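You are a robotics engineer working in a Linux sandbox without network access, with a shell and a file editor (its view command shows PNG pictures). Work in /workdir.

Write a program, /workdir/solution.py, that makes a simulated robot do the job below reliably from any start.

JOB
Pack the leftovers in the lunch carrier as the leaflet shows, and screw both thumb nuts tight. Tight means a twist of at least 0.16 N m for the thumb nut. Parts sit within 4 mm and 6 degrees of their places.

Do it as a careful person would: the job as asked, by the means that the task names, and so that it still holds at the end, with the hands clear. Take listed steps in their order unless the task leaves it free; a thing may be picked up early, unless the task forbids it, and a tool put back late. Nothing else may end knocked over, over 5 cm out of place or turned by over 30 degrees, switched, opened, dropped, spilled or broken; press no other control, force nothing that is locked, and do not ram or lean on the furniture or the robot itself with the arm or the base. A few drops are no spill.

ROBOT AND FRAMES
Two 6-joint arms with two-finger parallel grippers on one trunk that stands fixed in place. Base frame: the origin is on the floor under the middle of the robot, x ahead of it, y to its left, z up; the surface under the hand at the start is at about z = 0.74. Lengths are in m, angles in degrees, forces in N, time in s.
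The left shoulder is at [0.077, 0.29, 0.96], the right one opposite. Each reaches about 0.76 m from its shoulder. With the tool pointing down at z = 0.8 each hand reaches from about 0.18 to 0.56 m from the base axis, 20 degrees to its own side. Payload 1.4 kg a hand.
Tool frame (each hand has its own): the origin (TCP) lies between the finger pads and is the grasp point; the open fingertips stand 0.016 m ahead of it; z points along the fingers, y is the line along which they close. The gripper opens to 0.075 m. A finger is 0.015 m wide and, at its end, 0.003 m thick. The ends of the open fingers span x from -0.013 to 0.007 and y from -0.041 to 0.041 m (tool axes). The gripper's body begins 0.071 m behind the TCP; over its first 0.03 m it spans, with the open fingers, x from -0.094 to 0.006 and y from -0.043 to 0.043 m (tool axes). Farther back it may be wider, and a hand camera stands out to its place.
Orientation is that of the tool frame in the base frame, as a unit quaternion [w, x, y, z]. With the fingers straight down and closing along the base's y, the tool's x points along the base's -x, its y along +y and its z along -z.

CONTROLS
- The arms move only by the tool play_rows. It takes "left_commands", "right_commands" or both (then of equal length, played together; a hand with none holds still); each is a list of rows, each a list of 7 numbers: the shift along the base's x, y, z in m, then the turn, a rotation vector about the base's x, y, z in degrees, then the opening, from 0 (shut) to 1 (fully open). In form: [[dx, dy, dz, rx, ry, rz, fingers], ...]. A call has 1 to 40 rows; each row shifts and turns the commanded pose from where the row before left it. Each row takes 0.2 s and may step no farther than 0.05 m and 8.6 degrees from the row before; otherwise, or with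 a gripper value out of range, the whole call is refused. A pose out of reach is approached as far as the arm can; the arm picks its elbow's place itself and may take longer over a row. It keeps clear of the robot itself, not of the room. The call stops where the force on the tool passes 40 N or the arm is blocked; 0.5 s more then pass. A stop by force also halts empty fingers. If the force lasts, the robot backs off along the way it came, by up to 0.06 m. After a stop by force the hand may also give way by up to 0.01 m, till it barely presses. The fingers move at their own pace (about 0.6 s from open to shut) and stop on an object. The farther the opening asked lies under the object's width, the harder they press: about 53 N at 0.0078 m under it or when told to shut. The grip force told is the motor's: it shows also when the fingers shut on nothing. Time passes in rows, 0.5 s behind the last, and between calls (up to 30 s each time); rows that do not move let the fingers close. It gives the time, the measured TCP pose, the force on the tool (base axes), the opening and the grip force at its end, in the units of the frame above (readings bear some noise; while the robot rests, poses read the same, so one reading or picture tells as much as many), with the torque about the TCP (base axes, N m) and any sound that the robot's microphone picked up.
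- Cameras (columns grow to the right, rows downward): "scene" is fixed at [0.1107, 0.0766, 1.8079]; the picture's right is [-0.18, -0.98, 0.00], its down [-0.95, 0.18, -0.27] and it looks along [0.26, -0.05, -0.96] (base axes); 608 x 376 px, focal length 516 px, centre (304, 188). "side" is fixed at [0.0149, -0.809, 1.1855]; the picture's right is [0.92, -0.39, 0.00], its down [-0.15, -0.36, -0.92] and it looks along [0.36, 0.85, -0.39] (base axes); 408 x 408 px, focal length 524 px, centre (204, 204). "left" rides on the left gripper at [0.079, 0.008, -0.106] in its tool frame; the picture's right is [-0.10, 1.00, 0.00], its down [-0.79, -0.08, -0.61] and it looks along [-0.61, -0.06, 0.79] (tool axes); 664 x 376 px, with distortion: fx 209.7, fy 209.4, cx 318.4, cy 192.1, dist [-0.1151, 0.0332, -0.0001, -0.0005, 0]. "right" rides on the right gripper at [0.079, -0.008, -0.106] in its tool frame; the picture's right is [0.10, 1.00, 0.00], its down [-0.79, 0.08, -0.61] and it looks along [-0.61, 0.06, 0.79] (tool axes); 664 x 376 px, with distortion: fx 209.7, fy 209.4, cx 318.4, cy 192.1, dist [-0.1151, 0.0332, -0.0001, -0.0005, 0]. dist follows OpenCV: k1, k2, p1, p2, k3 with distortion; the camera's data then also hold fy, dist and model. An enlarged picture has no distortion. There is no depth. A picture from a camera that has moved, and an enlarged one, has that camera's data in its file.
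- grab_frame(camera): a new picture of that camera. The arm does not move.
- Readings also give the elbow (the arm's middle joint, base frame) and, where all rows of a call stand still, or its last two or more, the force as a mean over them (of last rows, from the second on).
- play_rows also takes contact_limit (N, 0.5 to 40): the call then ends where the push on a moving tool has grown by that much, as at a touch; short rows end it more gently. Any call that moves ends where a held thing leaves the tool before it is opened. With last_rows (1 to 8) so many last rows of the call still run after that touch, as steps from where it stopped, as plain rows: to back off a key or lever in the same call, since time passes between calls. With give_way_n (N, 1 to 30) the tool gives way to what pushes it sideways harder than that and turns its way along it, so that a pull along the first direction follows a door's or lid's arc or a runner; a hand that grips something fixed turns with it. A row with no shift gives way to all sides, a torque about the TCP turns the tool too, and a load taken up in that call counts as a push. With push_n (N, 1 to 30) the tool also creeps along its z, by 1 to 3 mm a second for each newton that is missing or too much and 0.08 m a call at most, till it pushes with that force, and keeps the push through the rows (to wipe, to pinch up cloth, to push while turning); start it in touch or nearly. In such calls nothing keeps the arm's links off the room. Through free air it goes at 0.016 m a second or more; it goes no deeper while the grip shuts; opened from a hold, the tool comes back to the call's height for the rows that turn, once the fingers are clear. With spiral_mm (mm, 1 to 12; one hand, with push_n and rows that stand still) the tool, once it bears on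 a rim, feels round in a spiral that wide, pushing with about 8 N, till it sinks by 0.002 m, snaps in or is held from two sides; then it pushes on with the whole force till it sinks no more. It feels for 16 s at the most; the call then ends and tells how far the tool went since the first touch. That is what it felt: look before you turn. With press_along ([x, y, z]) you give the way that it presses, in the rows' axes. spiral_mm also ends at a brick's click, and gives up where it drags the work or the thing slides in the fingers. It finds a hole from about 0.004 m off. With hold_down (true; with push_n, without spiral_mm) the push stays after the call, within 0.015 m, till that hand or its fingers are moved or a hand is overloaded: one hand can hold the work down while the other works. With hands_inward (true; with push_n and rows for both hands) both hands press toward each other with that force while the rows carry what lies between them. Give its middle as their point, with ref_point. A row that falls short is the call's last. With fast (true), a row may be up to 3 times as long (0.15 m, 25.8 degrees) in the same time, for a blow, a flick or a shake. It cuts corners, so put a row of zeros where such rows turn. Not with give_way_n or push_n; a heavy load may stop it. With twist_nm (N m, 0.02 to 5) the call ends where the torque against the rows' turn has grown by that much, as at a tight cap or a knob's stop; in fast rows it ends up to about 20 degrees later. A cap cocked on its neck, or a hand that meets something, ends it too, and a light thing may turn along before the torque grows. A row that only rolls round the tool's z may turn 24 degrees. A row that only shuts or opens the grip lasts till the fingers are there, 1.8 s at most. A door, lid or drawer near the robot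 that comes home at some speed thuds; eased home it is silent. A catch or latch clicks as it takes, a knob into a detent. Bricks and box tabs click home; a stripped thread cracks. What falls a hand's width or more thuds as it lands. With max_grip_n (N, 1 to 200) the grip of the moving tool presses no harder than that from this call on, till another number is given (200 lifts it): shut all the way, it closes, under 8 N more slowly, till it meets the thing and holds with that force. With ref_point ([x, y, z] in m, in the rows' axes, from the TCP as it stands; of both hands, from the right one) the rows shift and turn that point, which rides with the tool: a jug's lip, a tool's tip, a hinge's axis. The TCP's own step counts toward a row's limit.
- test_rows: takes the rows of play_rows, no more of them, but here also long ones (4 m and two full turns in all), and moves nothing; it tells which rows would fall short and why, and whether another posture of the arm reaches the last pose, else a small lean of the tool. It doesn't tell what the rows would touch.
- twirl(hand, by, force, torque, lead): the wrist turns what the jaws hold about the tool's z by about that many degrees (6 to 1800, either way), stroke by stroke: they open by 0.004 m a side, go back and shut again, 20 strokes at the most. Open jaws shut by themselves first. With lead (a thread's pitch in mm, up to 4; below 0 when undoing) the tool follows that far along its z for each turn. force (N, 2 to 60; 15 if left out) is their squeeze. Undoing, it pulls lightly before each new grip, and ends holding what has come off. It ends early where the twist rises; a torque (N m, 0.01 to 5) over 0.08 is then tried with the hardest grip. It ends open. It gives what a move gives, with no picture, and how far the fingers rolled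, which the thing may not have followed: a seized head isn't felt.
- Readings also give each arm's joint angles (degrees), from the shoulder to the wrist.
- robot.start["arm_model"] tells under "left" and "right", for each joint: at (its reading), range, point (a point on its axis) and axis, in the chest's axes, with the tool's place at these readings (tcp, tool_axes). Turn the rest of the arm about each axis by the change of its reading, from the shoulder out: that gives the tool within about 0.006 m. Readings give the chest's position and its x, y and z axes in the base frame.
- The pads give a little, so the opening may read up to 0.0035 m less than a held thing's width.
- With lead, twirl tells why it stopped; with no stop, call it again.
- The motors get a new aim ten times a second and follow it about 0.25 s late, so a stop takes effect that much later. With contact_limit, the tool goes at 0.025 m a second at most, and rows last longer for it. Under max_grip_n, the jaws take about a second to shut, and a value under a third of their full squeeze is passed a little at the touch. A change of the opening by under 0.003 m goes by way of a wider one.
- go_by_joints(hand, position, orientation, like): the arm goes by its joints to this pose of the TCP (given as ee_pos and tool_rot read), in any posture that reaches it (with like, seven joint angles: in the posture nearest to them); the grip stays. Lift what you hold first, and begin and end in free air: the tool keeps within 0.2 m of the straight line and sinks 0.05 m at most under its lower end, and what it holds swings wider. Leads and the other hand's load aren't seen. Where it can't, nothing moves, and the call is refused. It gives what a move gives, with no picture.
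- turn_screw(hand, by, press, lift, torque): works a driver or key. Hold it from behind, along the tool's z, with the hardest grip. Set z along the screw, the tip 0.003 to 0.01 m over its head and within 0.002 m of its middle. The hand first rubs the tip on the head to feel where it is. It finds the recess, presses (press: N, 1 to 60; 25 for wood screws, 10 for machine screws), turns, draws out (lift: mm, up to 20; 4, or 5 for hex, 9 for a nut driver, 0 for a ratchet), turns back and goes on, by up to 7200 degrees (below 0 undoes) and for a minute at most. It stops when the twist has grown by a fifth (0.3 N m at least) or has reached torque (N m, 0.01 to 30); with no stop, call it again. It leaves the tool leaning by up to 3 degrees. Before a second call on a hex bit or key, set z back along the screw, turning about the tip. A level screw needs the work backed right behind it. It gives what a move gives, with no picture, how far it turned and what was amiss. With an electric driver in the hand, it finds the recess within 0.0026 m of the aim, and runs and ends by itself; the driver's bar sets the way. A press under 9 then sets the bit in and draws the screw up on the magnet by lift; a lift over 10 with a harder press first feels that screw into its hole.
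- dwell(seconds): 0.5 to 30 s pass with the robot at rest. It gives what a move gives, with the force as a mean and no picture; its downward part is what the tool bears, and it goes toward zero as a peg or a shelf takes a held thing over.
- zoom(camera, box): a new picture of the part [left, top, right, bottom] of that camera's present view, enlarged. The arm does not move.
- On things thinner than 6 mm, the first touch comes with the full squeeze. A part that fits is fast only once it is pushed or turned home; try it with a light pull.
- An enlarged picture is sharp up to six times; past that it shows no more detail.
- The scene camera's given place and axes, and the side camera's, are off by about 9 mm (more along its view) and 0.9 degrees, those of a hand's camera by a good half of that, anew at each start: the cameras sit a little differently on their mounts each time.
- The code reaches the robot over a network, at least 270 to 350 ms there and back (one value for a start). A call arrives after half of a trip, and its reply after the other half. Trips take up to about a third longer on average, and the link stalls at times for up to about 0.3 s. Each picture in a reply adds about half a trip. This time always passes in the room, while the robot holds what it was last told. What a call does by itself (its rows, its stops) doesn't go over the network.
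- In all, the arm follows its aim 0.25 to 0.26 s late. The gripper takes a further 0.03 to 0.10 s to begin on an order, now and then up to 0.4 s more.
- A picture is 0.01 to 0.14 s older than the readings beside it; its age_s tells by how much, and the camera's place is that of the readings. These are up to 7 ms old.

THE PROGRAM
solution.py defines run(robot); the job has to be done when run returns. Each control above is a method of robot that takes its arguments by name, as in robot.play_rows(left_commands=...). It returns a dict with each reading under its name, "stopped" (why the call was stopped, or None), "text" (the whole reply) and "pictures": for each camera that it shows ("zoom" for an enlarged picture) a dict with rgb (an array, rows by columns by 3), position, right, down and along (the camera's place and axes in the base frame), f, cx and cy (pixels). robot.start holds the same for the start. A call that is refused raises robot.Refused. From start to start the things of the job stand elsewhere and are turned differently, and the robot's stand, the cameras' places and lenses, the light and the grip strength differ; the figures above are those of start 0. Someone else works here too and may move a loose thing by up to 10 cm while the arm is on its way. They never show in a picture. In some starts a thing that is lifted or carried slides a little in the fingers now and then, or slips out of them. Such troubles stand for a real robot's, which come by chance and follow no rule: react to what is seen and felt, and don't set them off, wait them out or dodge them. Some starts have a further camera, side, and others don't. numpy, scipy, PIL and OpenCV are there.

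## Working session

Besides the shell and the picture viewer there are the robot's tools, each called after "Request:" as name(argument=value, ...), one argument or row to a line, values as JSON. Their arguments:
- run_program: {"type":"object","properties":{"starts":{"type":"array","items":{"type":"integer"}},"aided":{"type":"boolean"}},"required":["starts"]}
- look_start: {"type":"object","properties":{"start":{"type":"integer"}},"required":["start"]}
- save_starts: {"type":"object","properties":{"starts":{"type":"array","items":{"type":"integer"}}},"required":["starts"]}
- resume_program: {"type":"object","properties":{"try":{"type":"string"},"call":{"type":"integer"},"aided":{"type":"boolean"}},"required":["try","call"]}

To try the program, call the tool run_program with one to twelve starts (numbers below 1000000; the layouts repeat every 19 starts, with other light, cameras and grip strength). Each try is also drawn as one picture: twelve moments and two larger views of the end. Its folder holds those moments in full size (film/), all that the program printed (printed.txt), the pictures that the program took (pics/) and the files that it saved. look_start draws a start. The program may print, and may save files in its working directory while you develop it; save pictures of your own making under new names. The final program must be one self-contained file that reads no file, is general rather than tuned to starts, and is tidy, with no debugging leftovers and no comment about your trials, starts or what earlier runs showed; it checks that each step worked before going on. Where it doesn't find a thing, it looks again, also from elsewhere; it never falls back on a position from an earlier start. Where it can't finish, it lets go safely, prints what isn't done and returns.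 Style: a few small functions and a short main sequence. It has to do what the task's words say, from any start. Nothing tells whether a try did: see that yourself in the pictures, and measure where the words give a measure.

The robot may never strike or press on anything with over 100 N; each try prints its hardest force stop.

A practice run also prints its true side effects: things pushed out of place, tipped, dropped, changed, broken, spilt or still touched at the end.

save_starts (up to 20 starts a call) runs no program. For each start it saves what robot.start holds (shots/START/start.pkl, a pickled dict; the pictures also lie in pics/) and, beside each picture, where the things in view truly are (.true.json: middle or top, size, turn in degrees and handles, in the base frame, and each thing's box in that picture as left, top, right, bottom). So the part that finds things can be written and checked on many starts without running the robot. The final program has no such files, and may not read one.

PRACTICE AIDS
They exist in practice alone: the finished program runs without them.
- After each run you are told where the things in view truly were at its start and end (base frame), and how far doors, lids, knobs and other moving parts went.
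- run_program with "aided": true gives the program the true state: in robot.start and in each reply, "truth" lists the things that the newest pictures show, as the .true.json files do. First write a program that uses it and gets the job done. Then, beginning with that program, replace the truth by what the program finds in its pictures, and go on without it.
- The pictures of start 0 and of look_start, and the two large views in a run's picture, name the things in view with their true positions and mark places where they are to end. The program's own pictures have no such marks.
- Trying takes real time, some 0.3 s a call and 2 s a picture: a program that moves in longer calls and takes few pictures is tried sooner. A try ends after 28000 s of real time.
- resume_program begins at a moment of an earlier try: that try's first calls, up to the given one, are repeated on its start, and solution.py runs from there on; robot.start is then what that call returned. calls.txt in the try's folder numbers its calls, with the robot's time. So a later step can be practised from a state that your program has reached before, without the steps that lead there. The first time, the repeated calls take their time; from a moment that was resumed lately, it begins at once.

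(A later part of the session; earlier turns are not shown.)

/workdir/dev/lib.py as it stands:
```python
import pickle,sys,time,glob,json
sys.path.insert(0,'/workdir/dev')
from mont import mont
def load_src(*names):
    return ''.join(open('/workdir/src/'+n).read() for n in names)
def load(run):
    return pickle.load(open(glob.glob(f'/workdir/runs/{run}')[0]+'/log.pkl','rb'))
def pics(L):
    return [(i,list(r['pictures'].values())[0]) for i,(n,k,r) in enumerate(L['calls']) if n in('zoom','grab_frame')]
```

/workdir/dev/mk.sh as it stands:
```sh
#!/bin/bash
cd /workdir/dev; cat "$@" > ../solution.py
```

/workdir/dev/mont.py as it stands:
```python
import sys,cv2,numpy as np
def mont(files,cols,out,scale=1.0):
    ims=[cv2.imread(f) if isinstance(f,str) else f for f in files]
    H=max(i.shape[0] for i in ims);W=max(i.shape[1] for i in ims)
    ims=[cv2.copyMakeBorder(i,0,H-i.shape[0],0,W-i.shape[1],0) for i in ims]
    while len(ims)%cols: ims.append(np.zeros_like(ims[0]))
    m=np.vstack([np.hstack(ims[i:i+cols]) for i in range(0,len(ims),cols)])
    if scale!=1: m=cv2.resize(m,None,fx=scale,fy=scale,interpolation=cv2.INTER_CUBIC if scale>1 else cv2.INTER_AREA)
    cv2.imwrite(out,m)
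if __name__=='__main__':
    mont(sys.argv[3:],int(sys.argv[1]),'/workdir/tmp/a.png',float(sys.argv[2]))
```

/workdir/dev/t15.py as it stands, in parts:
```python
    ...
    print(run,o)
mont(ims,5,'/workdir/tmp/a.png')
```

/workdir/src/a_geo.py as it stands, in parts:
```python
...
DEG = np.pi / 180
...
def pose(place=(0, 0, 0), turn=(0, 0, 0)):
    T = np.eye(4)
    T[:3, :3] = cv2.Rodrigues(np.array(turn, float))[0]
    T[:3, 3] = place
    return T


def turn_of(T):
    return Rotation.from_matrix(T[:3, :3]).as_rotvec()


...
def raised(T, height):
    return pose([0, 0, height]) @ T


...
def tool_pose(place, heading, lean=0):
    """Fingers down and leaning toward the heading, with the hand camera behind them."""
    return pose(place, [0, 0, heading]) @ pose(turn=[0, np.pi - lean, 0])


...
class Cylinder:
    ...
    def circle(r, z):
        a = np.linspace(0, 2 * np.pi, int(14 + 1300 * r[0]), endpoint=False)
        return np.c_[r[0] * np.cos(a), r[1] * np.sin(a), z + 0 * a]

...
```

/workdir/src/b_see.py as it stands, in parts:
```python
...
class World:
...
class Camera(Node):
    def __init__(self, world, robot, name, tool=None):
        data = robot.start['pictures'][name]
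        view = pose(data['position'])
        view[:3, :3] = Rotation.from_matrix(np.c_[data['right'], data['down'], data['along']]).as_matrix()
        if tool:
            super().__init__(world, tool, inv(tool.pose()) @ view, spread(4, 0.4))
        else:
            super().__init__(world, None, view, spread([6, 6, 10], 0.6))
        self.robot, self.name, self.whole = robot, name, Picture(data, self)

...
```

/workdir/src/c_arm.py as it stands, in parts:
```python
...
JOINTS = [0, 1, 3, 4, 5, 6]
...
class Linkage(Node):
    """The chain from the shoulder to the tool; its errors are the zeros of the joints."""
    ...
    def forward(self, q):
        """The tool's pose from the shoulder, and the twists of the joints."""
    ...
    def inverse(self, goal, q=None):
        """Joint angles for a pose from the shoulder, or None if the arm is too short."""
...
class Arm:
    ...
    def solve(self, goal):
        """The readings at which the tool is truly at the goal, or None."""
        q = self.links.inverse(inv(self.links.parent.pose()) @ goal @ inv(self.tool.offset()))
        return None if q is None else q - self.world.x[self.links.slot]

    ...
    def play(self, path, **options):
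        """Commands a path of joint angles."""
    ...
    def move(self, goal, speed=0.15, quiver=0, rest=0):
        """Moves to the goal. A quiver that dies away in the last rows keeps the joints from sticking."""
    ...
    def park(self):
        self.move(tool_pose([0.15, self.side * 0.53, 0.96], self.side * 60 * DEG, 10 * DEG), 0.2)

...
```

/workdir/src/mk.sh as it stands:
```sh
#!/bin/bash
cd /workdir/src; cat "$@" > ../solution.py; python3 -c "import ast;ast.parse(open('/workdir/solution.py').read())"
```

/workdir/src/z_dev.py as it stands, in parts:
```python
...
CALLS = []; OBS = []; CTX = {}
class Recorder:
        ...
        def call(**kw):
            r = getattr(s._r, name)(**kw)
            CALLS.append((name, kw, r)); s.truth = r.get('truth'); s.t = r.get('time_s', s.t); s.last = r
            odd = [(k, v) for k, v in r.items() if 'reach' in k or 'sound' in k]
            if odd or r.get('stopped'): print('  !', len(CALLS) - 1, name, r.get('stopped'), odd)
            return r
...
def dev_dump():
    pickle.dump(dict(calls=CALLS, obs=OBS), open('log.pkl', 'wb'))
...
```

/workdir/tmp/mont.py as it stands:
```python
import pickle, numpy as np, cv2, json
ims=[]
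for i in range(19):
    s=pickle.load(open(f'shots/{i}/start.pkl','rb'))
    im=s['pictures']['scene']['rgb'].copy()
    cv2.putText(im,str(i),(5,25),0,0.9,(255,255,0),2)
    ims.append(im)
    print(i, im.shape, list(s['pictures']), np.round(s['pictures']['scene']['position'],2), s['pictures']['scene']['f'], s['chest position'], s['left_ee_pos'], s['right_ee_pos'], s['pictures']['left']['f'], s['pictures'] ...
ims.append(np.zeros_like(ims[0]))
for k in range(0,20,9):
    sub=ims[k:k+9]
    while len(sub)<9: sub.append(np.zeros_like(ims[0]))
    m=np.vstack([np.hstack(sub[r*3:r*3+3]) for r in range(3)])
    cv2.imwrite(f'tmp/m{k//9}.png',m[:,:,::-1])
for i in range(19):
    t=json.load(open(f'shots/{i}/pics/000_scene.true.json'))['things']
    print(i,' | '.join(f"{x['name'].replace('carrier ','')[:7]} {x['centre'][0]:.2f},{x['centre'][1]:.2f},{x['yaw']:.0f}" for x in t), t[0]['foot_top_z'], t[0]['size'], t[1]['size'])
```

```bash
cd /workdir/dev; cat > ov.py <<'E'
from lib import *
import cv2,numpy as np
# usage: ov.py run cols scale call...
L=load(sys.argv[1]); cols=int(sys.argv[2]); k=float(sys.argv[3]); ims=[]
for c in map(int,sys.argv[4:]):
    c=max(i for i,_ in pics(L) if i<=c)
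    p=list(L['calls'][c][2]['pictures'].values())[0]; O=[o for o in L['obs'] if o['call']==c]
    im=p['rgb'][:,:,::-1].copy()
    if O:
        cl=np.unpackbits(O[-1]['clear'])[:im.shape[0]*im.shape[1]].reshape(im.shape[:2]); im[cl==0]=(im[cl==0]*[1,1,1]+[25,0,0]).clip(0,255)
    im=cv2.resize(im,None,fx=k,fy=k,interpolation=cv2.INTER_CUBIC)
    for o in O:
        if 'b' in os.environ.get('SHOW',''):
            for u in o['before'][::2]: cv2.circle(im,tuple(np.round(((u+.5)*k-.5)*16).astype(int)),10,(0,255,255),-1,cv2.LINE_AA,4)
        for u in o['after']: cv2.circle(im,tuple(np.round(((u+.5)*k-.5)*16).astype(int)),12,(255,0,255),-1,cv2.LINE_AA,4)
    cv2.putText(im,'%d '%c+' '.join('%s %.2f'%((o['kinds'][0] or 'fing')[:3],o['match']) for o in O),(4,16),0,.55,(255,255,255),1,cv2.LINE_AA); ims.append(im)
mont(ims,cols,'/workdir/tmp/a.png')
E
sed -i 's/^import pickle,sys,time,glob,json/import pickle,sys,time,glob,json,os/' lib.py
cat > tr.py <<'E'
from lib import *
exec(load_src('a_geo.py','b_see.py','c_arm.py'))
np.set_printoptions(precision=1,suppress=True,linewidth=170,sign=' ')
# usage: tr.py run first last : commanded vs read
L=load(sys.argv[1]); st=L['calls'][0][2]; lo,hi=map(int,sys.argv[2:4]); w=World(); K={h:Linkage(w,st,h) for h in('left','right')}
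def rp(r,h):
    q=r[h+'_tool_rot']; return pose(r[h+'_ee_pos'],Rotation.from_quat([*q[1:],q[0]]).as_rotvec())
C={h:rp(st,h) for h in K}
for i,(n,k,r) in enumerate(L['calls'][1:hi+1],1):
    for h in K:
        rows=k.get(h+'_commands')
        if rows:
            for row in rows: C[h]=pose(C[h][:3,3]+row[:3],turn_of(pose(turn=np.array(row[3:6])*DEG)@C[h]))
            if i>=lo:
                q=np.array(r[h+'_joint angles'])[JOINTS]; qc=K[h].inverse(inv(K[h].mount)@C[h],q*DEG)
                print(i,h[0],'n%2d'%len(rows),'cmd',C[h][:3,3]*1000,'read-cmd',(rp(r,h)-C[h])[:3,3]*1000,'q',q.round().astype(int),'dq',q-qc/DEG if qc is not None else None,'F',np.round(r[h+'_wrist_force']).astype(int))
    if i>=lo and n!='play_rows': print(i,n)
E
SHOW=b python3 ov.py 009_start10 3 0.8 30 41 45 53 65 68 76; python3 tr.py 009_start10 58 76
```

```text
58 l n 4 cmd [ 488.3  412.3  822. ] read-cmd [  2.8   1.9  10.9] q [-16  36  91  34  92  16] dq [-0.  -1.  -0.9  1.   0.1 -0.2] F [ 1  1  3]
59 l n11 cmd [ 488.3  412.3  821.9] read-cmd [ 0.5  1.7  3.7] q [-16  37  92  33  92  16] dq [-0.1 -0.3 -0.4  0.4  0.1 -0.3] F [-2  0  0]
60 l n11 cmd [ 487.7  410.9  818.9] read-cmd [-0.2  1.   1.5] q [-15  37  92  32  92  16] dq [-0.1 -0.1 -0.2  0.2 -0.  -0.2] F [-2  0  0]
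61 zoom
62 l n 1 cmd [ 491.2  418.6  797.7] read-cmd [ 1.1  0.9  8.9] q [-16  39  93  28  92  16] dq [ 0.  -1.2 -0.1  0.6  0.2 -0.1] F [ 0  0  3]
63 l n11 cmd [ 491.2  418.6  797.7] read-cmd [-2.5  0.4  1.3] q [-16  39  94  28  92  16] dq [-0.1 -0.6  0.7 -0.1 -0.  -0.1] F [-2 -1  0]
64 l n11 cmd [ 493.2  419.1  798.1] read-cmd [-0.8  0.1 -0.4] q [-16  40  93  28  92  16] dq [-0.  -0.   0.1 -0.  -0.  -0.2] F [-1  1  0]
65 l n11 cmd [ 492.2  419.3  799.5] read-cmd [-3.   0.8 -2.6] q [-16  40  93  29  92  16] dq [-0.2  0.4 -0.   0.4 -0.  -0.3] F [ 1  2  0]
66 l n11 cmd [ 493.7  418.9  801.7] read-cmd [-2.1  0.9 -3.9] q [-16  40  93  28  92  16] dq [-0.2  0.5  0.1  0.  -0.  -0.3] F [ 1 -1 -1]
67 zoom
68 l n 1 cmd [ 494.3  418.   803.4] read-cmd [-2.7  1.2 -5.6] q [-16  40  93  28  92  16] dq [-0.2  0.7  0.3 -0.3 -0.1 -0.4] F [ 0  0 -2]
69 l n11 cmd [ 494.3  418.   803.4] read-cmd [-1.9  0.2 -2.7] q [-16  40  92  29  92  16] dq [-0.1  0.7 -0.5  0.7 -0.1 -0.1] F [ 2  1 -1]
70 l n12 cmd [ 493.8  418.4  780.8] read-cmd [ 1.4  1.6  4.9] q [-16  41  95  24  92  16] dq [-0.1 -0.5 -0.2  0.3 -0.  -0.2] F [ 2  1  1]
71 l n 2 cmd [ 493.8  418.4  780.8] read-cmd [ 2.7  1.9  4.9] q [-16  41  95  24  92  16] dq [-0.1 -0.4 -0.2 -0.1 -0.1 -0.3] F [ 0  0  2]
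72 l n 3 cmd [ 498.6  419.8  808.4] read-cmd [-12.1  -2.4 -18.4] q [-16  40  94  27  92  16] dq [-0.1  2.   0.7  0.5 -0.  -0.2] F [ 0 -1 -6]
73 l n 1 cmd [ 489.   417.   832.8] read-cmd [-10.7  -2.8 -16.9] q [-16  37  93  33  92  16] dq [ 0.   1.4  1.7 -0.6  0.1 -0.1] F [ 4  0 -5]
74 l n11 cmd [ 488.9  416.9  832.8] read-cmd [-10.1  -0.3 -11.4] q [-16  37  92  35  92  16] dq [-0.1  1.1  0.6  0.9  0.5 -0.3] F [ 1  1 -3]
75 l n11 cmd [ 495.4  417.5  839.7] read-cmd [ -9.7  -0.2 -12. ] q [-16  37  91  35  92  16] dq [-0.1  1.4  0.3  1.1  0.4 -0.4] F [ 6  2 -3]
76 zoom
```

View /workdir/tmp/a.png

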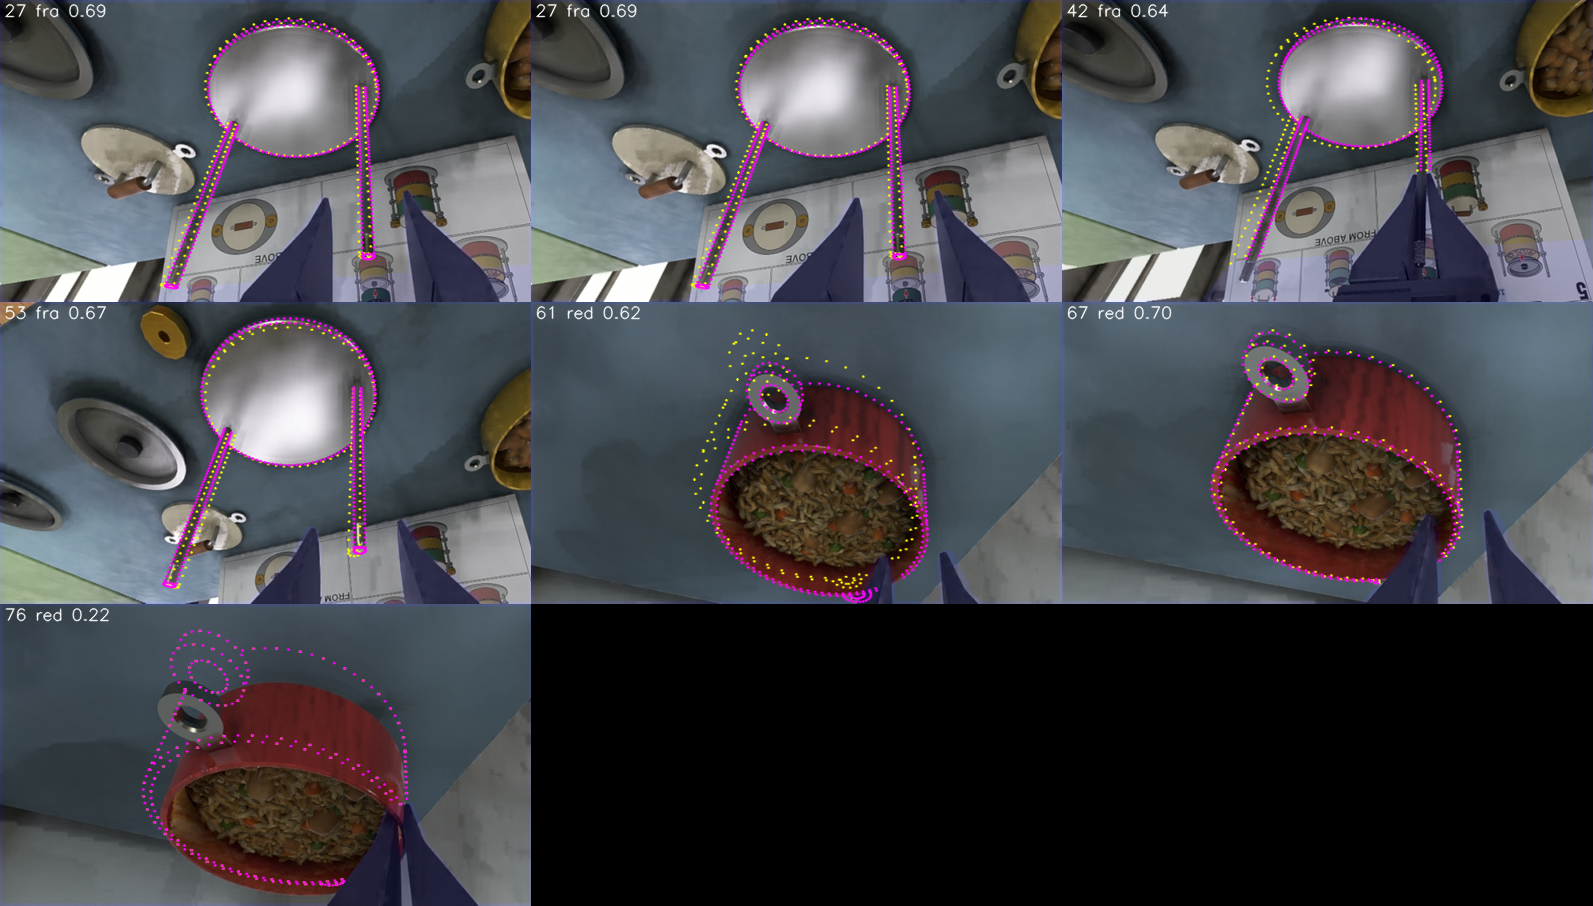

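```bash
cd /workdir; cat runs/007_start0/printed.txt; cat runs/007_start8/printed.txt; cd dev; python3 tr.py 009_start10 18 53 | cut -c1-170
```

```text
d2_8     mean [-0.2   0.09  0.23 -0.02  0.08 -0.06] sd [0.15 0.18 0.28 0.22 0.1  0.12] mm sd [1.  0.7 1.4]
d3_12    mean [-0.3   0.09  0.11  0.11 -0.02 -0.12] sd [0.09 0.2  0.29 0.24 0.07 0.12] mm sd [0.6 0.6 1.1]
d2_16    mean [-0.2   0.02  0.1   0.    0.   -0.14] sd [0.11 0.17 0.2  0.19 0.09 0.12] mm sd [0.3 0.8 0.7]
d2_8h    mean [-0.32 -0.    0.15 -0.09 -0.11 -0.17] sd [0.06 0.2  0.32 0.25 0.05 0.12] mm sd [0.9 0.9 1.1]
d2_12b   mean [-0.28  0.09 -0.04  0.   -0.13 -0.18] sd [0.05 0.1  0.18 0.14 0.06 0.11] mm sd [0.5 0.5 0.5]
d1.3_10  mean [-0.22  0.07 -0.07  0.07 -0.13 -0.09] sd [0.08 0.21 0.22 0.1  0.07 0.11] mm sd [0.6 0.6 1.5]
app6     mean [-0.01  1.01  0.33 -0.39  0.37  0.19] sd [0.13 0.17 0.18 0.17 0.09 0.22] mm sd [0.7 0.7 1. ]
app14    mean [ 0.17  1.    0.45 -0.53  0.46  0.47] sd [0.09 0.16 0.24 0.2  0.11 0.15] mm sd [0.7 0.6 1.3]
app1     mean [ 0.2   0.9   0.99 -0.71  0.5   0.77] sd [0.11 0.27 0.33 0.19 0.16 0.14] mm sd [0.9 0.7 1.7]
d2_8     mean [ 0.04  0.16 -0.19  0.35  0.14  0.21] sd [0.09 0.15 0.26 0.17 0.08 0.14] mm sd [0.6 0.6 1.2]
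d3_12    mean [ 0.13  0.16 -0.12  0.25  0.1   0.27] sd [0.11 0.2  0.22 0.13 0.07 0.13] mm sd [0.7 0.5 0.6]
d2_16    mean [ 0.09  0.17 -0.2   0.28  0.09  0.35] sd [0.06 0.1  0.23 0.16 0.09 0.06] mm sd [0.4 0.5 1.2]
d2_8h    mean [ 0.07 -0.04  0.09  0.12 -0.03  0.27] sd [0.09 0.18 0.22 0.19 0.06 0.11] mm sd [0.7 0.6 0.8]
d2_12b   mean [ 0.15  0.18 -0.07  0.1   0.07  0.29] sd [0.05 0.11 0.13 0.13 0.06 0.11] mm sd [0.3 0.6 0.7]
d1.3_10  mean [ 0.23  0.18 -0.22  0.16 -0.02  0.32] sd [0.09 0.18 0.17 0.13 0.09 0.08] mm sd [0.4 0.5 1.2]
app6     mean [ 0.48  1.1   0.05 -0.24  0.48  0.69] sd [0.07 0.12 0.13 0.09 0.12 0.14] mm sd [0.4 0.4 0.7]
app14    mean [ 0.61  1.12  0.34 -0.53  0.63  1.07] sd [0.12 0.15 0.2  0.2  0.16 0.27] mm sd [0.4 0.8 1.5]
app1     mean [ 0.64  1.26  0.56 -0.71  0.54  1.16] sd [0.14 0.16 0.27 0.27 0.12 0.1 ] mm sd [0.6 0.7 1.2]
18 grab_frame
19 r n28 cmd [ 154.7 -537.1  960.4] read-cmd [ 3.3 -3.1 -0.4] q [-68  -4 112  60  87 -10] dq [ 0.2  0.7 -0.7 -0.3 -0.5 -0.4] F [ 1 -2  1]
20 l n 1 cmd [ 164.9  535.9  946.5] read-cmd [ 0.5 -0.6 -0.1] q [-67  -2 113  60  86  -8] dq [ 0.2 -0.1  0.1 -0.1  0.1  0.1] F [-1 -1  0]
21 l n24 cmd [ 456.9   57.5  937.2] read-cmd [ 0.2  0.4  4.4] q [ 31  35  67  58  93  20] dq [-0.  -1.   0.9 -0.8 -0.2 -0.3] F [-6  4 -2]
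22 l n 2 cmd [ 455.5   57.3  897.3] read-cmd [ 0.6  0.8  9. ] q [ 31  35  75  51  93  20] dq [-0.2 -1.1 -0.1  0.3 -0.2 -0.3] F [ 2  0  2]
23 l n11 cmd [ 455.5   57.3  897.3] read-cmd [-0.8  0.5  1.6] q [ 31  36  75  50  93  20] dq [ 0.  -0.3  0.1  0.1  0.   0. ] F [-1  0 -1]
24 zoom
25 l n 1 cmd [ 463.6   65.4  873.2] read-cmd [-1.3 -1.6  7.2] q [ 30  37  78  46  93  20] dq [ 0.4 -0.9 -0.1  0.4  0.3  0.3] F [ 3 -3  2]
26 l n11 cmd [ 463.5   65.3  873.2] read-cmd [-0.1  1.6  1.4] q [ 29  38  78  46  93  19] dq [-0.1 -0.3  0.2  0.   0.2 -0.2] F [ 1 -2  0]
27 zoom
28 l n 1 cmd [ 464.6   65.5  873.3] read-cmd [-0.8  0.9  1.6] q [ 30  38  78  46  93  19] dq [ 0.1 -0.5  0.4 -0.1  0.3 -0.2] F [-7  4 -1]
29 l n11 cmd [ 464.6   65.5  873.3] read-cmd [ 0.7 -1.9  3.3] q [ 30  38  77  46  93  19] dq [ 0.2 -0.1 -0.4  0.3  0.2  0. ] F [-2  1  2]
30 l n11 cmd [ 464.    67.9  871.9] read-cmd [ 0.4 -0.3  0.1] q [ 29  38  78  46  93  19] dq [ 0.1  0.1 -0.1 -0.   0.1 -0. ] F [ 3 -1  1]
31 l n11 cmd [ 464.1   67.3  874.1] read-cmd [-0.4  0.5 -1.8] q [ 29  38  78  46  93  19] dq [-0.   0.2  0.1 -0.  -0.1 -0. ] F [-1  1 -2]
32 l n11 cmd [ 464.8   66.6  876.1] read-cmd [-0.5  0.1 -1.4] q [ 29  38  78  46  93  19] dq [ 0.1  0.2 -0.   0.   0.  -0. ] F [ 2  0  0]
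33 l n12 cmd [ 464.5   66.6  854. ] read-cmd [-0.7 -0.   3.2] q [ 29  38  81  42  93  19] dq [ 0.1 -0.5  0.1  0.2  0.1 -0.1] F [-4  2  0]
34 l n 2 cmd [ 464.5   66.6  854. ] read-cmd [-0.6  0.1  3.2] q [ 29  38  81  42  93  19] dq [ 0.1 -0.5  0.1  0.2  0.1 -0.1] F [ 0  0  1]
35 l n 3 cmd [ 464.8   66.7  878.7] read-cmd [ -6.8   3.4 -15. ] q [ 29  38  79  45  93  19] dq [ 0.1  1.1  1.4 -0.4 -0.1  0. ] F [-7  4 -7]
36 l n 1 cmd [ 454.5   71.9  878.6] read-cmd [ -4.3   1.8 -19.2] q [ 30  37  82  44  93  19] dq [ 0.1  2.8 -0.3  0.4  0.  -0. ] F [11 -7 -5]
37 l n11 cmd [ 454.5   71.9  878.6] read-cmd [ -7.    2.2 -19.2] q [ 30  37  83  44  93  19] dq [ 0.1  2.2  0.6  0.1 -0.1  0.3] F [ 0  0 -6]
38 l n11 cmd [ 459.    70.3  893. ] read-cmd [-11.3   5.8 -29.9] q [ 29  36  83  44  93  19] dq [ 0.1  3.1  1.2  0.4 -0.2  0. ] F [ 2 -2 -9]
39 l n11 cmd [ 463.4   67.4  904.8] read-cmd [-16.   11.4 -33.4] q [ 30  35  83  46  94  19] dq [ 0.1  3.4  1.3  2.1  0.9 -0.3] F [ 1 -1 -8]
40 l n11 cmd [ 468.2   62.1  910.4] read-cmd [-19.2  16.5 -37.3] q [ 29  35  83  45  94  18] dq [ 0.   3.3  1.9  2.6  1.4 -0.8] F [ 3 -2 -9]
41 l n11 cmd [ 471.8   56.9  914.6] read-cmd [-20.7  17.3 -38.4] q [ 30  35  83  44  94  19] dq [ 0.2  3.2  2.   3.   1.8 -0.8] F [ 2 -1 -8]
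42 zoom
43 l n 4 cmd [ 401.6   35.9  921.5] read-cmd [-19.6  23.6 -37.1] q [ 36  23  99  39  93  22] dq [-0.1  3.5  1.4  4.4  1.9 -1.3] F [ 7 -4 -7]
44 l n11 cmd [ 401.4   35.7  921.3] read-cmd [-19.1  21.7 -36.1] q [  36   22  100   38   93   22] dq [ 0.1  3.1  1.9  3.5  2.  -1.1] F [  0  -1 -10]
45 l n11 cmd [ 402.1   33.6  921.2] read-cmd [-20.2  21.7 -35.7] q [  36   22  100   38   93   22] dq [ 0.1  3.1  1.9  3.8  1.9 -1. ] F [ 0  0 -9]
46 zoom
47 l n 1 cmd [ 405.3   34.6  904.9] read-cmd [-20.3  20.8 -28.5] q [  36   22  102   34   92   22] dq [ 0.3  2.6  0.7  5.1  2.3 -0.6] F [ 7 -7 -7]
48 l n11 cmd [ 405.3   34.6  904.8] read-cmd [-19.7  23.7 -32.4] q [  35   22  103   33   92   21] dq [-0.1  2.6  1.6  4.2  2.1 -1.4] F [-2  1 -8]
49 l n11 cmd [ 404.2   33.1  901.6] read-cmd [-20.5  24.2 -31.6] q [  35   22  104   32   92   21] dq [-0.1  2.3  1.9  4.1  2.  -1.4] F [-2  0 -7]
50 l n22 cmd [ 383.9   56.4  858.4] read-cmd [-7.3 10.  -1.2] q [  35   23  105   33   93   20] dq [-0.1 -0.3  0.3  2.5  0.9 -0.6] F [-3  2  1]
51 l n 2 cmd [ 383.9   56.4  858.4] read-cmd [-4.1  7.2 -0.5] q [  35   23  105   32   92   20] dq [-0.2 -0.3  0.3  1.6  0.6 -0.6] F [-1  2  0]
52 l n 4 cmd [ 380.7   63.8  907.7] read-cmd [-1.7  0.8 -9.5] q [ 35  21  99  42  93  20] dq [ 0.1  0.9  0.9 -0.8  0.2 -0. ] F [-2 -1 -2]
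53 zoom
```

```bash
cd /workdir/src; cat > x3.py <<'E'
def run(robot):
    robot = Recorder(robot); np.set_printoptions(precision=2, suppress=True, linewidth=170, sign=' ', floatmode='fixed')
    w = World(); a, b = arms = [Arm(w, robot, h) for h in ('left', 'right')]; b.park(); rng = np.random.default_rng(1)
    F = np.array([.45, .9, -.7, .6, .45, .45]) * DEG
    M = {'2-0/12': np.linspace(2, 0, 13), '2-1/10': np.linspace(2, 1, 10), '2.6-1/10': np.linspace(2.6, 1, 10), '2.6-1/18': np.linspace(2.6, 1, 18), '2.2-1/5': np.linspace(2.2, 1, 5)}
    for G0 in (tool_pose([.49, .42, .86], 32 * DEG, 20 * DEG), tool_pose([.34, 0, .97], -90 * DEG, 20 * DEG)):
        a.move(raised(G0, 0.97 - G0[2, 3])); a.move(G0); q0 = a.solve(G0)
        for name, amps in M.items():
            E = []; D = []
            for k in range(8):
                q = q0 + rng.normal(0, .4 * DEG, 6); d = rng.choice([-1, 1], 6) * rng.uniform(1, 2, 6) * DEG
                a.play([q + d, q + d, q + d / 2, q] + [q + (-1) ** i * s * F for i, s in enumerate(amps)] + [q])
                E.append((a.links.q - q) / DEG); D.append((a.links.forward(a.links.q)[0] - a.links.forward(q)[0])[:3, 3] * 1000)
            print('%-9s' % name, 'n', len(CALLS[-1][1]['left_commands']), 'mean', np.mean(E, 0), 'sd', np.std(E, 0), 'mm', np.std(D, 0))
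        for amp in (1.5, 2):
            E = []; D = []
            for k in range(8):
                dz = (-1) ** k * 0.01; qa, qb = a.command, a.solve(raised(G0, dz))
                path = [qa + (qb - qa) * (i + 1) / 8 + (-1) ** i * amp * F * (1 if i < 7 else .7) for i in range(8)] + [qb]
                a.play(path); E.append((a.links.q - qb) / DEG); D.append((a.links.forward(a.links.q)[0] - a.links.forward(qb)[0])[:3, 3] * 1000)
            print('ramp', amp, 'up', np.mean(D[2::2], 0), 'down', np.mean(D[1::2], 0), 'sd', np.std(D[1::2], 0), 'dq', np.mean(E[1::2], 0) - np.mean(E[2::2], 0))
    dev_dump()
E
./mk.sh a_geo.py b_see.py c_arm.py z_dev.py x3.py
```

```text
(no output)
```

Request:
run_program(
  starts=[10,4],
  aided=true,
)

```text
start 10: the program ran to its end; ended at 431 s after 117 calls; force stops 0; side effects: none; picture: runs/010_start10/film.png
truly, at the start (base frame, m): carrier frame middle [0.46, 0.004, 0.821], turned -89.0 degrees; fried rice tier middle [0.515, 0.378, 0.762], turned 32.0 degrees; chicken tier middle [0.456, 0.208, 0.762], turned -87.0 degrees; broccoli tier middle [0.301, 0.25, 0.762], turned 93.0 degrees; inner lid middle [0.358, -0.155, 0.747], turned -93.0 degrees; inner lid middle [0.364, -0.353, 0.747], turned 2.0 degrees; carrier cover middle [0.482, -0.188, 0.762], turned -86.0 degrees; thumb nut middle [0.366, 0.403, 0.748], turned 49.0 degrees; thumb nut middle [0.302, -0.043, 0.748], turned 14.0 degrees; carrier leaflet middle [0.608, -0.01, 0.888], turned -90.0 degrees
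truly, at the end (base frame, m): carrier frame middle [0.46, 0.004, 0.821], turned -89.0 degrees; fried rice tier middle [0.515, 0.378, 0.762], turned 32.0 degrees; chicken tier middle [0.456, 0.208, 0.762], turned -87.0 degrees; broccoli tier middle [0.301, 0.25, 0.762], turned 93.0 degrees; inner lid middle [0.358, -0.155, 0.747], turned -93.0 degrees; inner lid middle [0.364, -0.353, 0.747], turned 2.0 degrees; carrier cover middle [0.482, -0.188, 0.762], turned -86.0 degrees; thumb nut middle [0.366, 0.403, 0.748], turned 49.0 degrees; thumb nut middle [0.302, -0.043, 0.748], turned 14.0 degrees; carrier leaflet middle [0.608, -0.01, 0.888], turned -90.0 degrees; short log middle [0.404, -0.63, 0.754], turned -3.0 degrees; window log middle [0.334, -0.76, 0.754], turned -92.0 degrees; door log middle [0.394, -0.76, 0.754], turned -87.0 degrees; window log middle [0.459, -0.76, 0.754], turned -88.0 degrees
2-0/12    n 18 mean [ 0.07  0.31 -0.01 -0.00  0.11  0.22] sd [ 0.08  0.13  0.15  0.12  0.10  0.11] mm [ 0.92  0.38  1.41]
2-1/10    n 15 mean [ 0.18  0.20  0.38 -0.30  0.04  0.16] sd [ 0.10  0.18  0.16  0.12  0.07  0.17] mm [ 0.58  0.88  0.89]
2.6-1/10  n 15 mean [ 0.29  0.16  0.29 -0.15  0.11  0.38] sd [ 0.10  0.11  0.20  0.19  0.15  0.14] mm [ 0.69  0.60  0.92]
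2.6-1/18  n 23 mean [ 0.33  0.18  0.36 -0.32  0.20  0.30] sd [ 0.07  0.24  0.30  0.23  0.13  0.11] mm [ 0.90  0.72  1.35]
2.2-1/5   n 10 mean [ 0.26  0.29  0.29 -0.28  0.10  0.24] sd [ 0.08  0.25  0.22  0.20  0.10  0.07] mm [ 0.30  0.58  1.45]
ramp 1.5 up [-1.09 -2.59 -7.26] down [ 0.05 -2.37  1.21] sd [ 0.34  0.95  1.15] dq [ 0.04 -0.90 -0.45  0.67  0.09  0.07]
ramp 2 up [-3.06 -2.80 -5.73] down [-0.76 -2.05 -1.00] sd [ 0.59  0.57  0.89] dq [-0.03 -0.38 -0.39  0.05 -0.05 -0.09]
2-0/12    n 18 mean [ 0.24  0.45 -0.04 -0.34  0.04  0.09] sd [ 0.08  0.19  0.34  0.20  0.09  0.08] mm [ 0.45  0.59  0.76]
2-1/10    n 15 mean [ 0.12  0.32  0.24 -0.49 -0.14 -0.07] sd [ 0.06  0.10  0.18  0.19  0.07  0.07] mm [ 0.38  0.42  0.76]
2.6-1/10  n 15 mean [ 0.08  0.13  0.57 -0.62 -0.11 -0.00] sd [ 0.07  0.15  0.10  0.10  0.08  0.15] mm [ 0.38  0.44  1.00]
2.6-1/18  n 23 mean [ 0.09  0.25  0.40 -0.73 -0.10  0.00] sd [ 0.13  0.12  0.20  0.13  0.11  0.17] mm [ 0.86  0.62  0.60]
2.2-1/5   n 10 mean [ 0.16  0.35  0.19 -0.60  0.03  0.09] sd [ 0.08  0.21  0.20  0.15  0.11  0.10] mm [ 0.82  0.57  1.01]
ramp 1.5 up [-0.09 -2.09 -4.85] down [-0.55 -0.82 -1.86] sd [ 0.52  0.50  0.75] dq [-0.06 -0.05 -0.63  0.83  0.06  0.02]
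ramp 2 up [ 0.38 -1.96 -6.14] down [-0.53 -0.70 -2.52] sd [ 1.40  0.53  0.46] dq [-0.01 -0.39 -0.26  0.53  0.04 -0.01]

start 4: the program ran to its end; ended at 434 s after 117 calls; force stops 0; side effects: none; picture: runs/010_start4/film.png
truly, at the start (base frame, m): carrier frame middle [0.464, -0.01, 0.821], turned -90.0 degrees; fried rice tier middle [0.412, 0.354, 0.762], turned 163.0 degrees; chicken tier middle [0.48, 0.165, 0.762], turned -86.0 degrees; broccoli tier middle [0.355, 0.191, 0.762], turned -98.0 degrees; inner lid middle [0.34, -0.152, 0.747], turned -98.0 degrees; inner lid middle [0.407, -0.342, 0.747], turned -76.0 degrees; carrier cover middle [0.475, -0.182, 0.762], turned -86.0 degrees; thumb nut middle [0.379, -0.027, 0.748], turned 7.0 degrees; thumb nut middle [0.313, 0.032, 0.748], turned -45.0 degrees; carrier leaflet middle [0.616, -0.021, 0.888], turned -90.0 degrees
truly, at the end (base frame, m): carrier frame middle [0.464, -0.01, 0.821], turned -90.0 degrees; fried rice tier middle [0.412, 0.354, 0.762], turned 163.0 degrees; chicken tier middle [0.48, 0.165, 0.762], turned -86.0 degrees; broccoli tier middle [0.355, 0.191, 0.762], turned -98.0 degrees; inner lid middle [0.34, -0.152, 0.747], turned -98.0 degrees; inner lid middle [0.407, -0.342, 0.747], turned -76.0 degrees; carrier cover middle [0.475, -0.182, 0.762], turned -86.0 degrees; thumb nut middle [0.379, -0.027, 0.748], turned 7.0 degrees; thumb nut middle [0.313, 0.032, 0.748], turned -45.0 degrees; carrier leaflet middle [0.616, -0.021, 0.888], turned -90.0 degrees; short log middle [0.404, -0.63, 0.754], turned -3.0 degrees; window log middle [0.334, -0.76, 0.754], turned -92.0 degrees; door log middle [0.394, -0.76, 0.754], turned -87.0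 degrees; window log middle [0.459, -0.76, 0.754], turned -88.0 degrees
2-0/12    n 18 mean [ 0.03  0.16  0.21 -0.12 -0.04  0.06] sd [ 0.07  0.15  0.15  0.19  0.09  0.06] mm [ 0.75  0.42  1.02]
2-1/10    n 15 mean [ 0.11  0.10  0.53 -0.34 -0.06 -0.02] sd [ 0.09  0.14  0.16  0.21  0.09  0.10] mm [ 0.32  0.72  1.12]
2.6-1/10  n 15 mean [ 0.32 -0.07  0.77 -0.46  0.03  0.21] sd [ 0.05  0.14  0.19  0.12  0.10  0.08] mm [ 0.56  0.48  0.39]
2.6-1/18  n 23 mean [ 0.27 -0.08  0.87 -0.56  0.06  0.17] sd [ 0.05  0.11  0.16  0.15  0.09  0.09] mm [ 0.62  0.33  0.71]
2.2-1/5   n 10 mean [ 0.21 -0.02  0.81 -0.46  0.08  0.15] sd [ 0.09  0.12  0.24  0.15  0.06  0.07] mm [ 0.85  0.71  1.12]
ramp 1.5 up [-3.41 -3.10 -7.54] down [-0.57 -2.44  0.81] sd [ 0.36  0.35  0.86] dq [ 0.06 -0.88 -0.37  0.11  0.06 -0.27]
ramp 2 up [-3.24 -2.62 -7.13] down [-1.16 -2.27 -1.09] sd [ 0.68  0.59  1.79] dq [ 0.05 -0.52 -0.46  0.27  0.08  0.02]
2-0/12    n 18 mean [ 0.35  0.20  0.33 -0.57  0.04  0.19] sd [ 0.05  0.11  0.18  0.11  0.09  0.12] mm [ 0.44  0.56  0.56]
2-1/10    n 15 mean [ 0.23  0.27  0.37 -0.63 -0.05 -0.02] sd [ 0.07  0.15  0.22  0.17  0.11  0.08] mm [ 0.41  0.78  0.58]
2.6-1/10  n 15 mean [ 0.26  0.14  0.65 -0.88 -0.02  0.02] sd [ 0.10  0.10  0.18  0.17  0.12  0.13] mm [ 0.70  0.54  0.70]
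2.6-1/18  n 23 mean [ 0.22  0.15  0.65 -0.82 -0.05  0.08] sd [ 0.05  0.16  0.21  0.21  0.06  0.12] mm [ 0.59  0.33  0.46]
2.2-1/5   n 10 mean [ 0.38  0.26  0.49 -0.67  0.03  0.25] sd [ 0.11  0.10  0.27  0.24  0.13  0.10] mm [ 0.79  0.64  0.81]
ramp 1.5 up [-0.26 -1.38 -4.79] down [-1.07 -1.64 -2.00] sd [ 0.66  0.89  1.04] dq [ 0.04 -0.03 -0.59  0.59 -0.17 -0.08]
ramp 2 up [-0.83 -1.76 -6.59] down [-0.98 -1.91 -3.44] sd [ 0.95  0.63  0.82] dq [ 0.04 -0.20 -0.39  0.28  0.02  0.03]
```

```bash
cd /workdir; stat -c '%y %n' runs/010_start*/log.pkl runs/010_start*/solution.py runs/008_start*/log.pkl | cut -c12-19,36-; cd dev; cat > t16.py <<'E'
from lib import *
exec(load_src('a_geo.py','b_see.py','c_arm.py'))
np.set_printoptions(precision=2,suppress=True,linewidth=170,sign=' ')
def rp(r,h):
    q=r[h+'_tool_rot']; return pose(r[h+'_ee_pos'],Rotation.from_quat([*q[1:],q[0]]).as_rotvec())
L=load('009_start10'); st=L['calls'][0][2]; w=World(); K=Linkage(w,st,'left'); h='left'; C=rp(st,h); X=[];Y=[]
for i,(n,k,r) in enumerate(L['calls'][1:],1):
    rows=k.get(h+'_commands')
    if rows:
        for row in rows: C=pose(C[:3,3]+row[:3],turn_of(pose(turn=np.array(row[3:6])*DEG)@C))
        q=np.array(r[h+'_joint angles'])[JOINTS]*DEG; qc=K.inverse(inv(K.mount)@C,q); T,J=K.forward(q)
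        F=np.array(r[h+'_wrist_force']); M=np.array(r[h+'_ft_torque'])+np.cross(T[:3,3],F)
        X.append(q-qc); Y.append(J.T@np.r_[F,M])
        if i in (40,41,44,45,48,49):
            com=T@inv(tool_pose([-.06,0,.12],60*DEG,20*DEG))@[0,0,.01,1]; tau=J.T@np.r_[[0,0,-9.81],np.cross(com[:3],[0,0,-9.81])]; print(i,'m/k per joint: k/m',tau/(q-qc),F)
        if i in (74,75):
            com=T@inv(tool_pose([0,.047,.044],0,20*DEG))@[0,0,.018,1]; tau=J.T@np.r_[[0,0,-9.81],np.cross(com[:3],[0,0,-9.81])]; print(i,'k/m',tau/(q-qc),F)
X=np.array(X);Y=np.array(Y)
for j in range(6): print(j,np.polyfit(X[:,j],Y[:,j],1),np.corrcoef(X[:,j],Y[:,j])[0,1].round(2))
E
python3 t16.py
```

```text
19:30:37 runs/010_start10/log.pkl
19:30:50 runs/010_start4/log.pkl
19:24:33 runs/010_start10/solution.py
19:24:34 runs/010_start4/solution.py
19:02:34 runs/008_start1/log.pkl
19:02:00 runs/008_start10/log.pkl
19:02:30 runs/008_start11/log.pkl
19:02:23 runs/008_start12/log.pkl
19:01:59 runs/008_start13/log.pkl
19:01:58 runs/008_start15/log.pkl
19:02:00 runs/008_start2/log.pkl
19:02:25 runs/008_start3/log.pkl
40 m/k per joint: k/m [  0.    79.67  93.27  15.86  17.08  11.84] [ 3.2 -1.5 -8.7]
41 m/k per joint: k/m [  0.    82.42  89.45  15.12  14.14  13.17] [ 1.8 -1.2 -8.5]
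44 m/k per joint: k/m [  0.    78.12  98.57  14.86  13.5   10.93] [-0.2 -0.8 -9.7]
45 m/k per joint: k/m [  0.    79.98  98.8   14.02  15.03  12.04] [ 0.1 -0.4 -8.6]
48 m/k per joint: k/m [ -0.    94.7  116.58  13.65  14.44   9.75] [-1.6  1.4 -8.4]
49 m/k per joint: k/m [ -0.   104.54 100.55  13.9   14.89   9.64] [-1.6 -0.4 -7. ]
74 k/m [ -0.   223.05 262.31  25.23  59.02  28.59] [ 1.2  1.  -3.2]
75 k/m [ -0.   178.69 543.03  24.07  65.25  26.94] [ 6.1  1.5 -2.8]
0 [ 25.42   0.01] 0.26
1 [ 50.15   0.34] 0.83
2 [ 72.51   0.01] 0.66
3 [-6.26  0.21] -0.18
4 [ 8.74  0.01] 0.68
5 [ 7.62  0.01] 0.59
```

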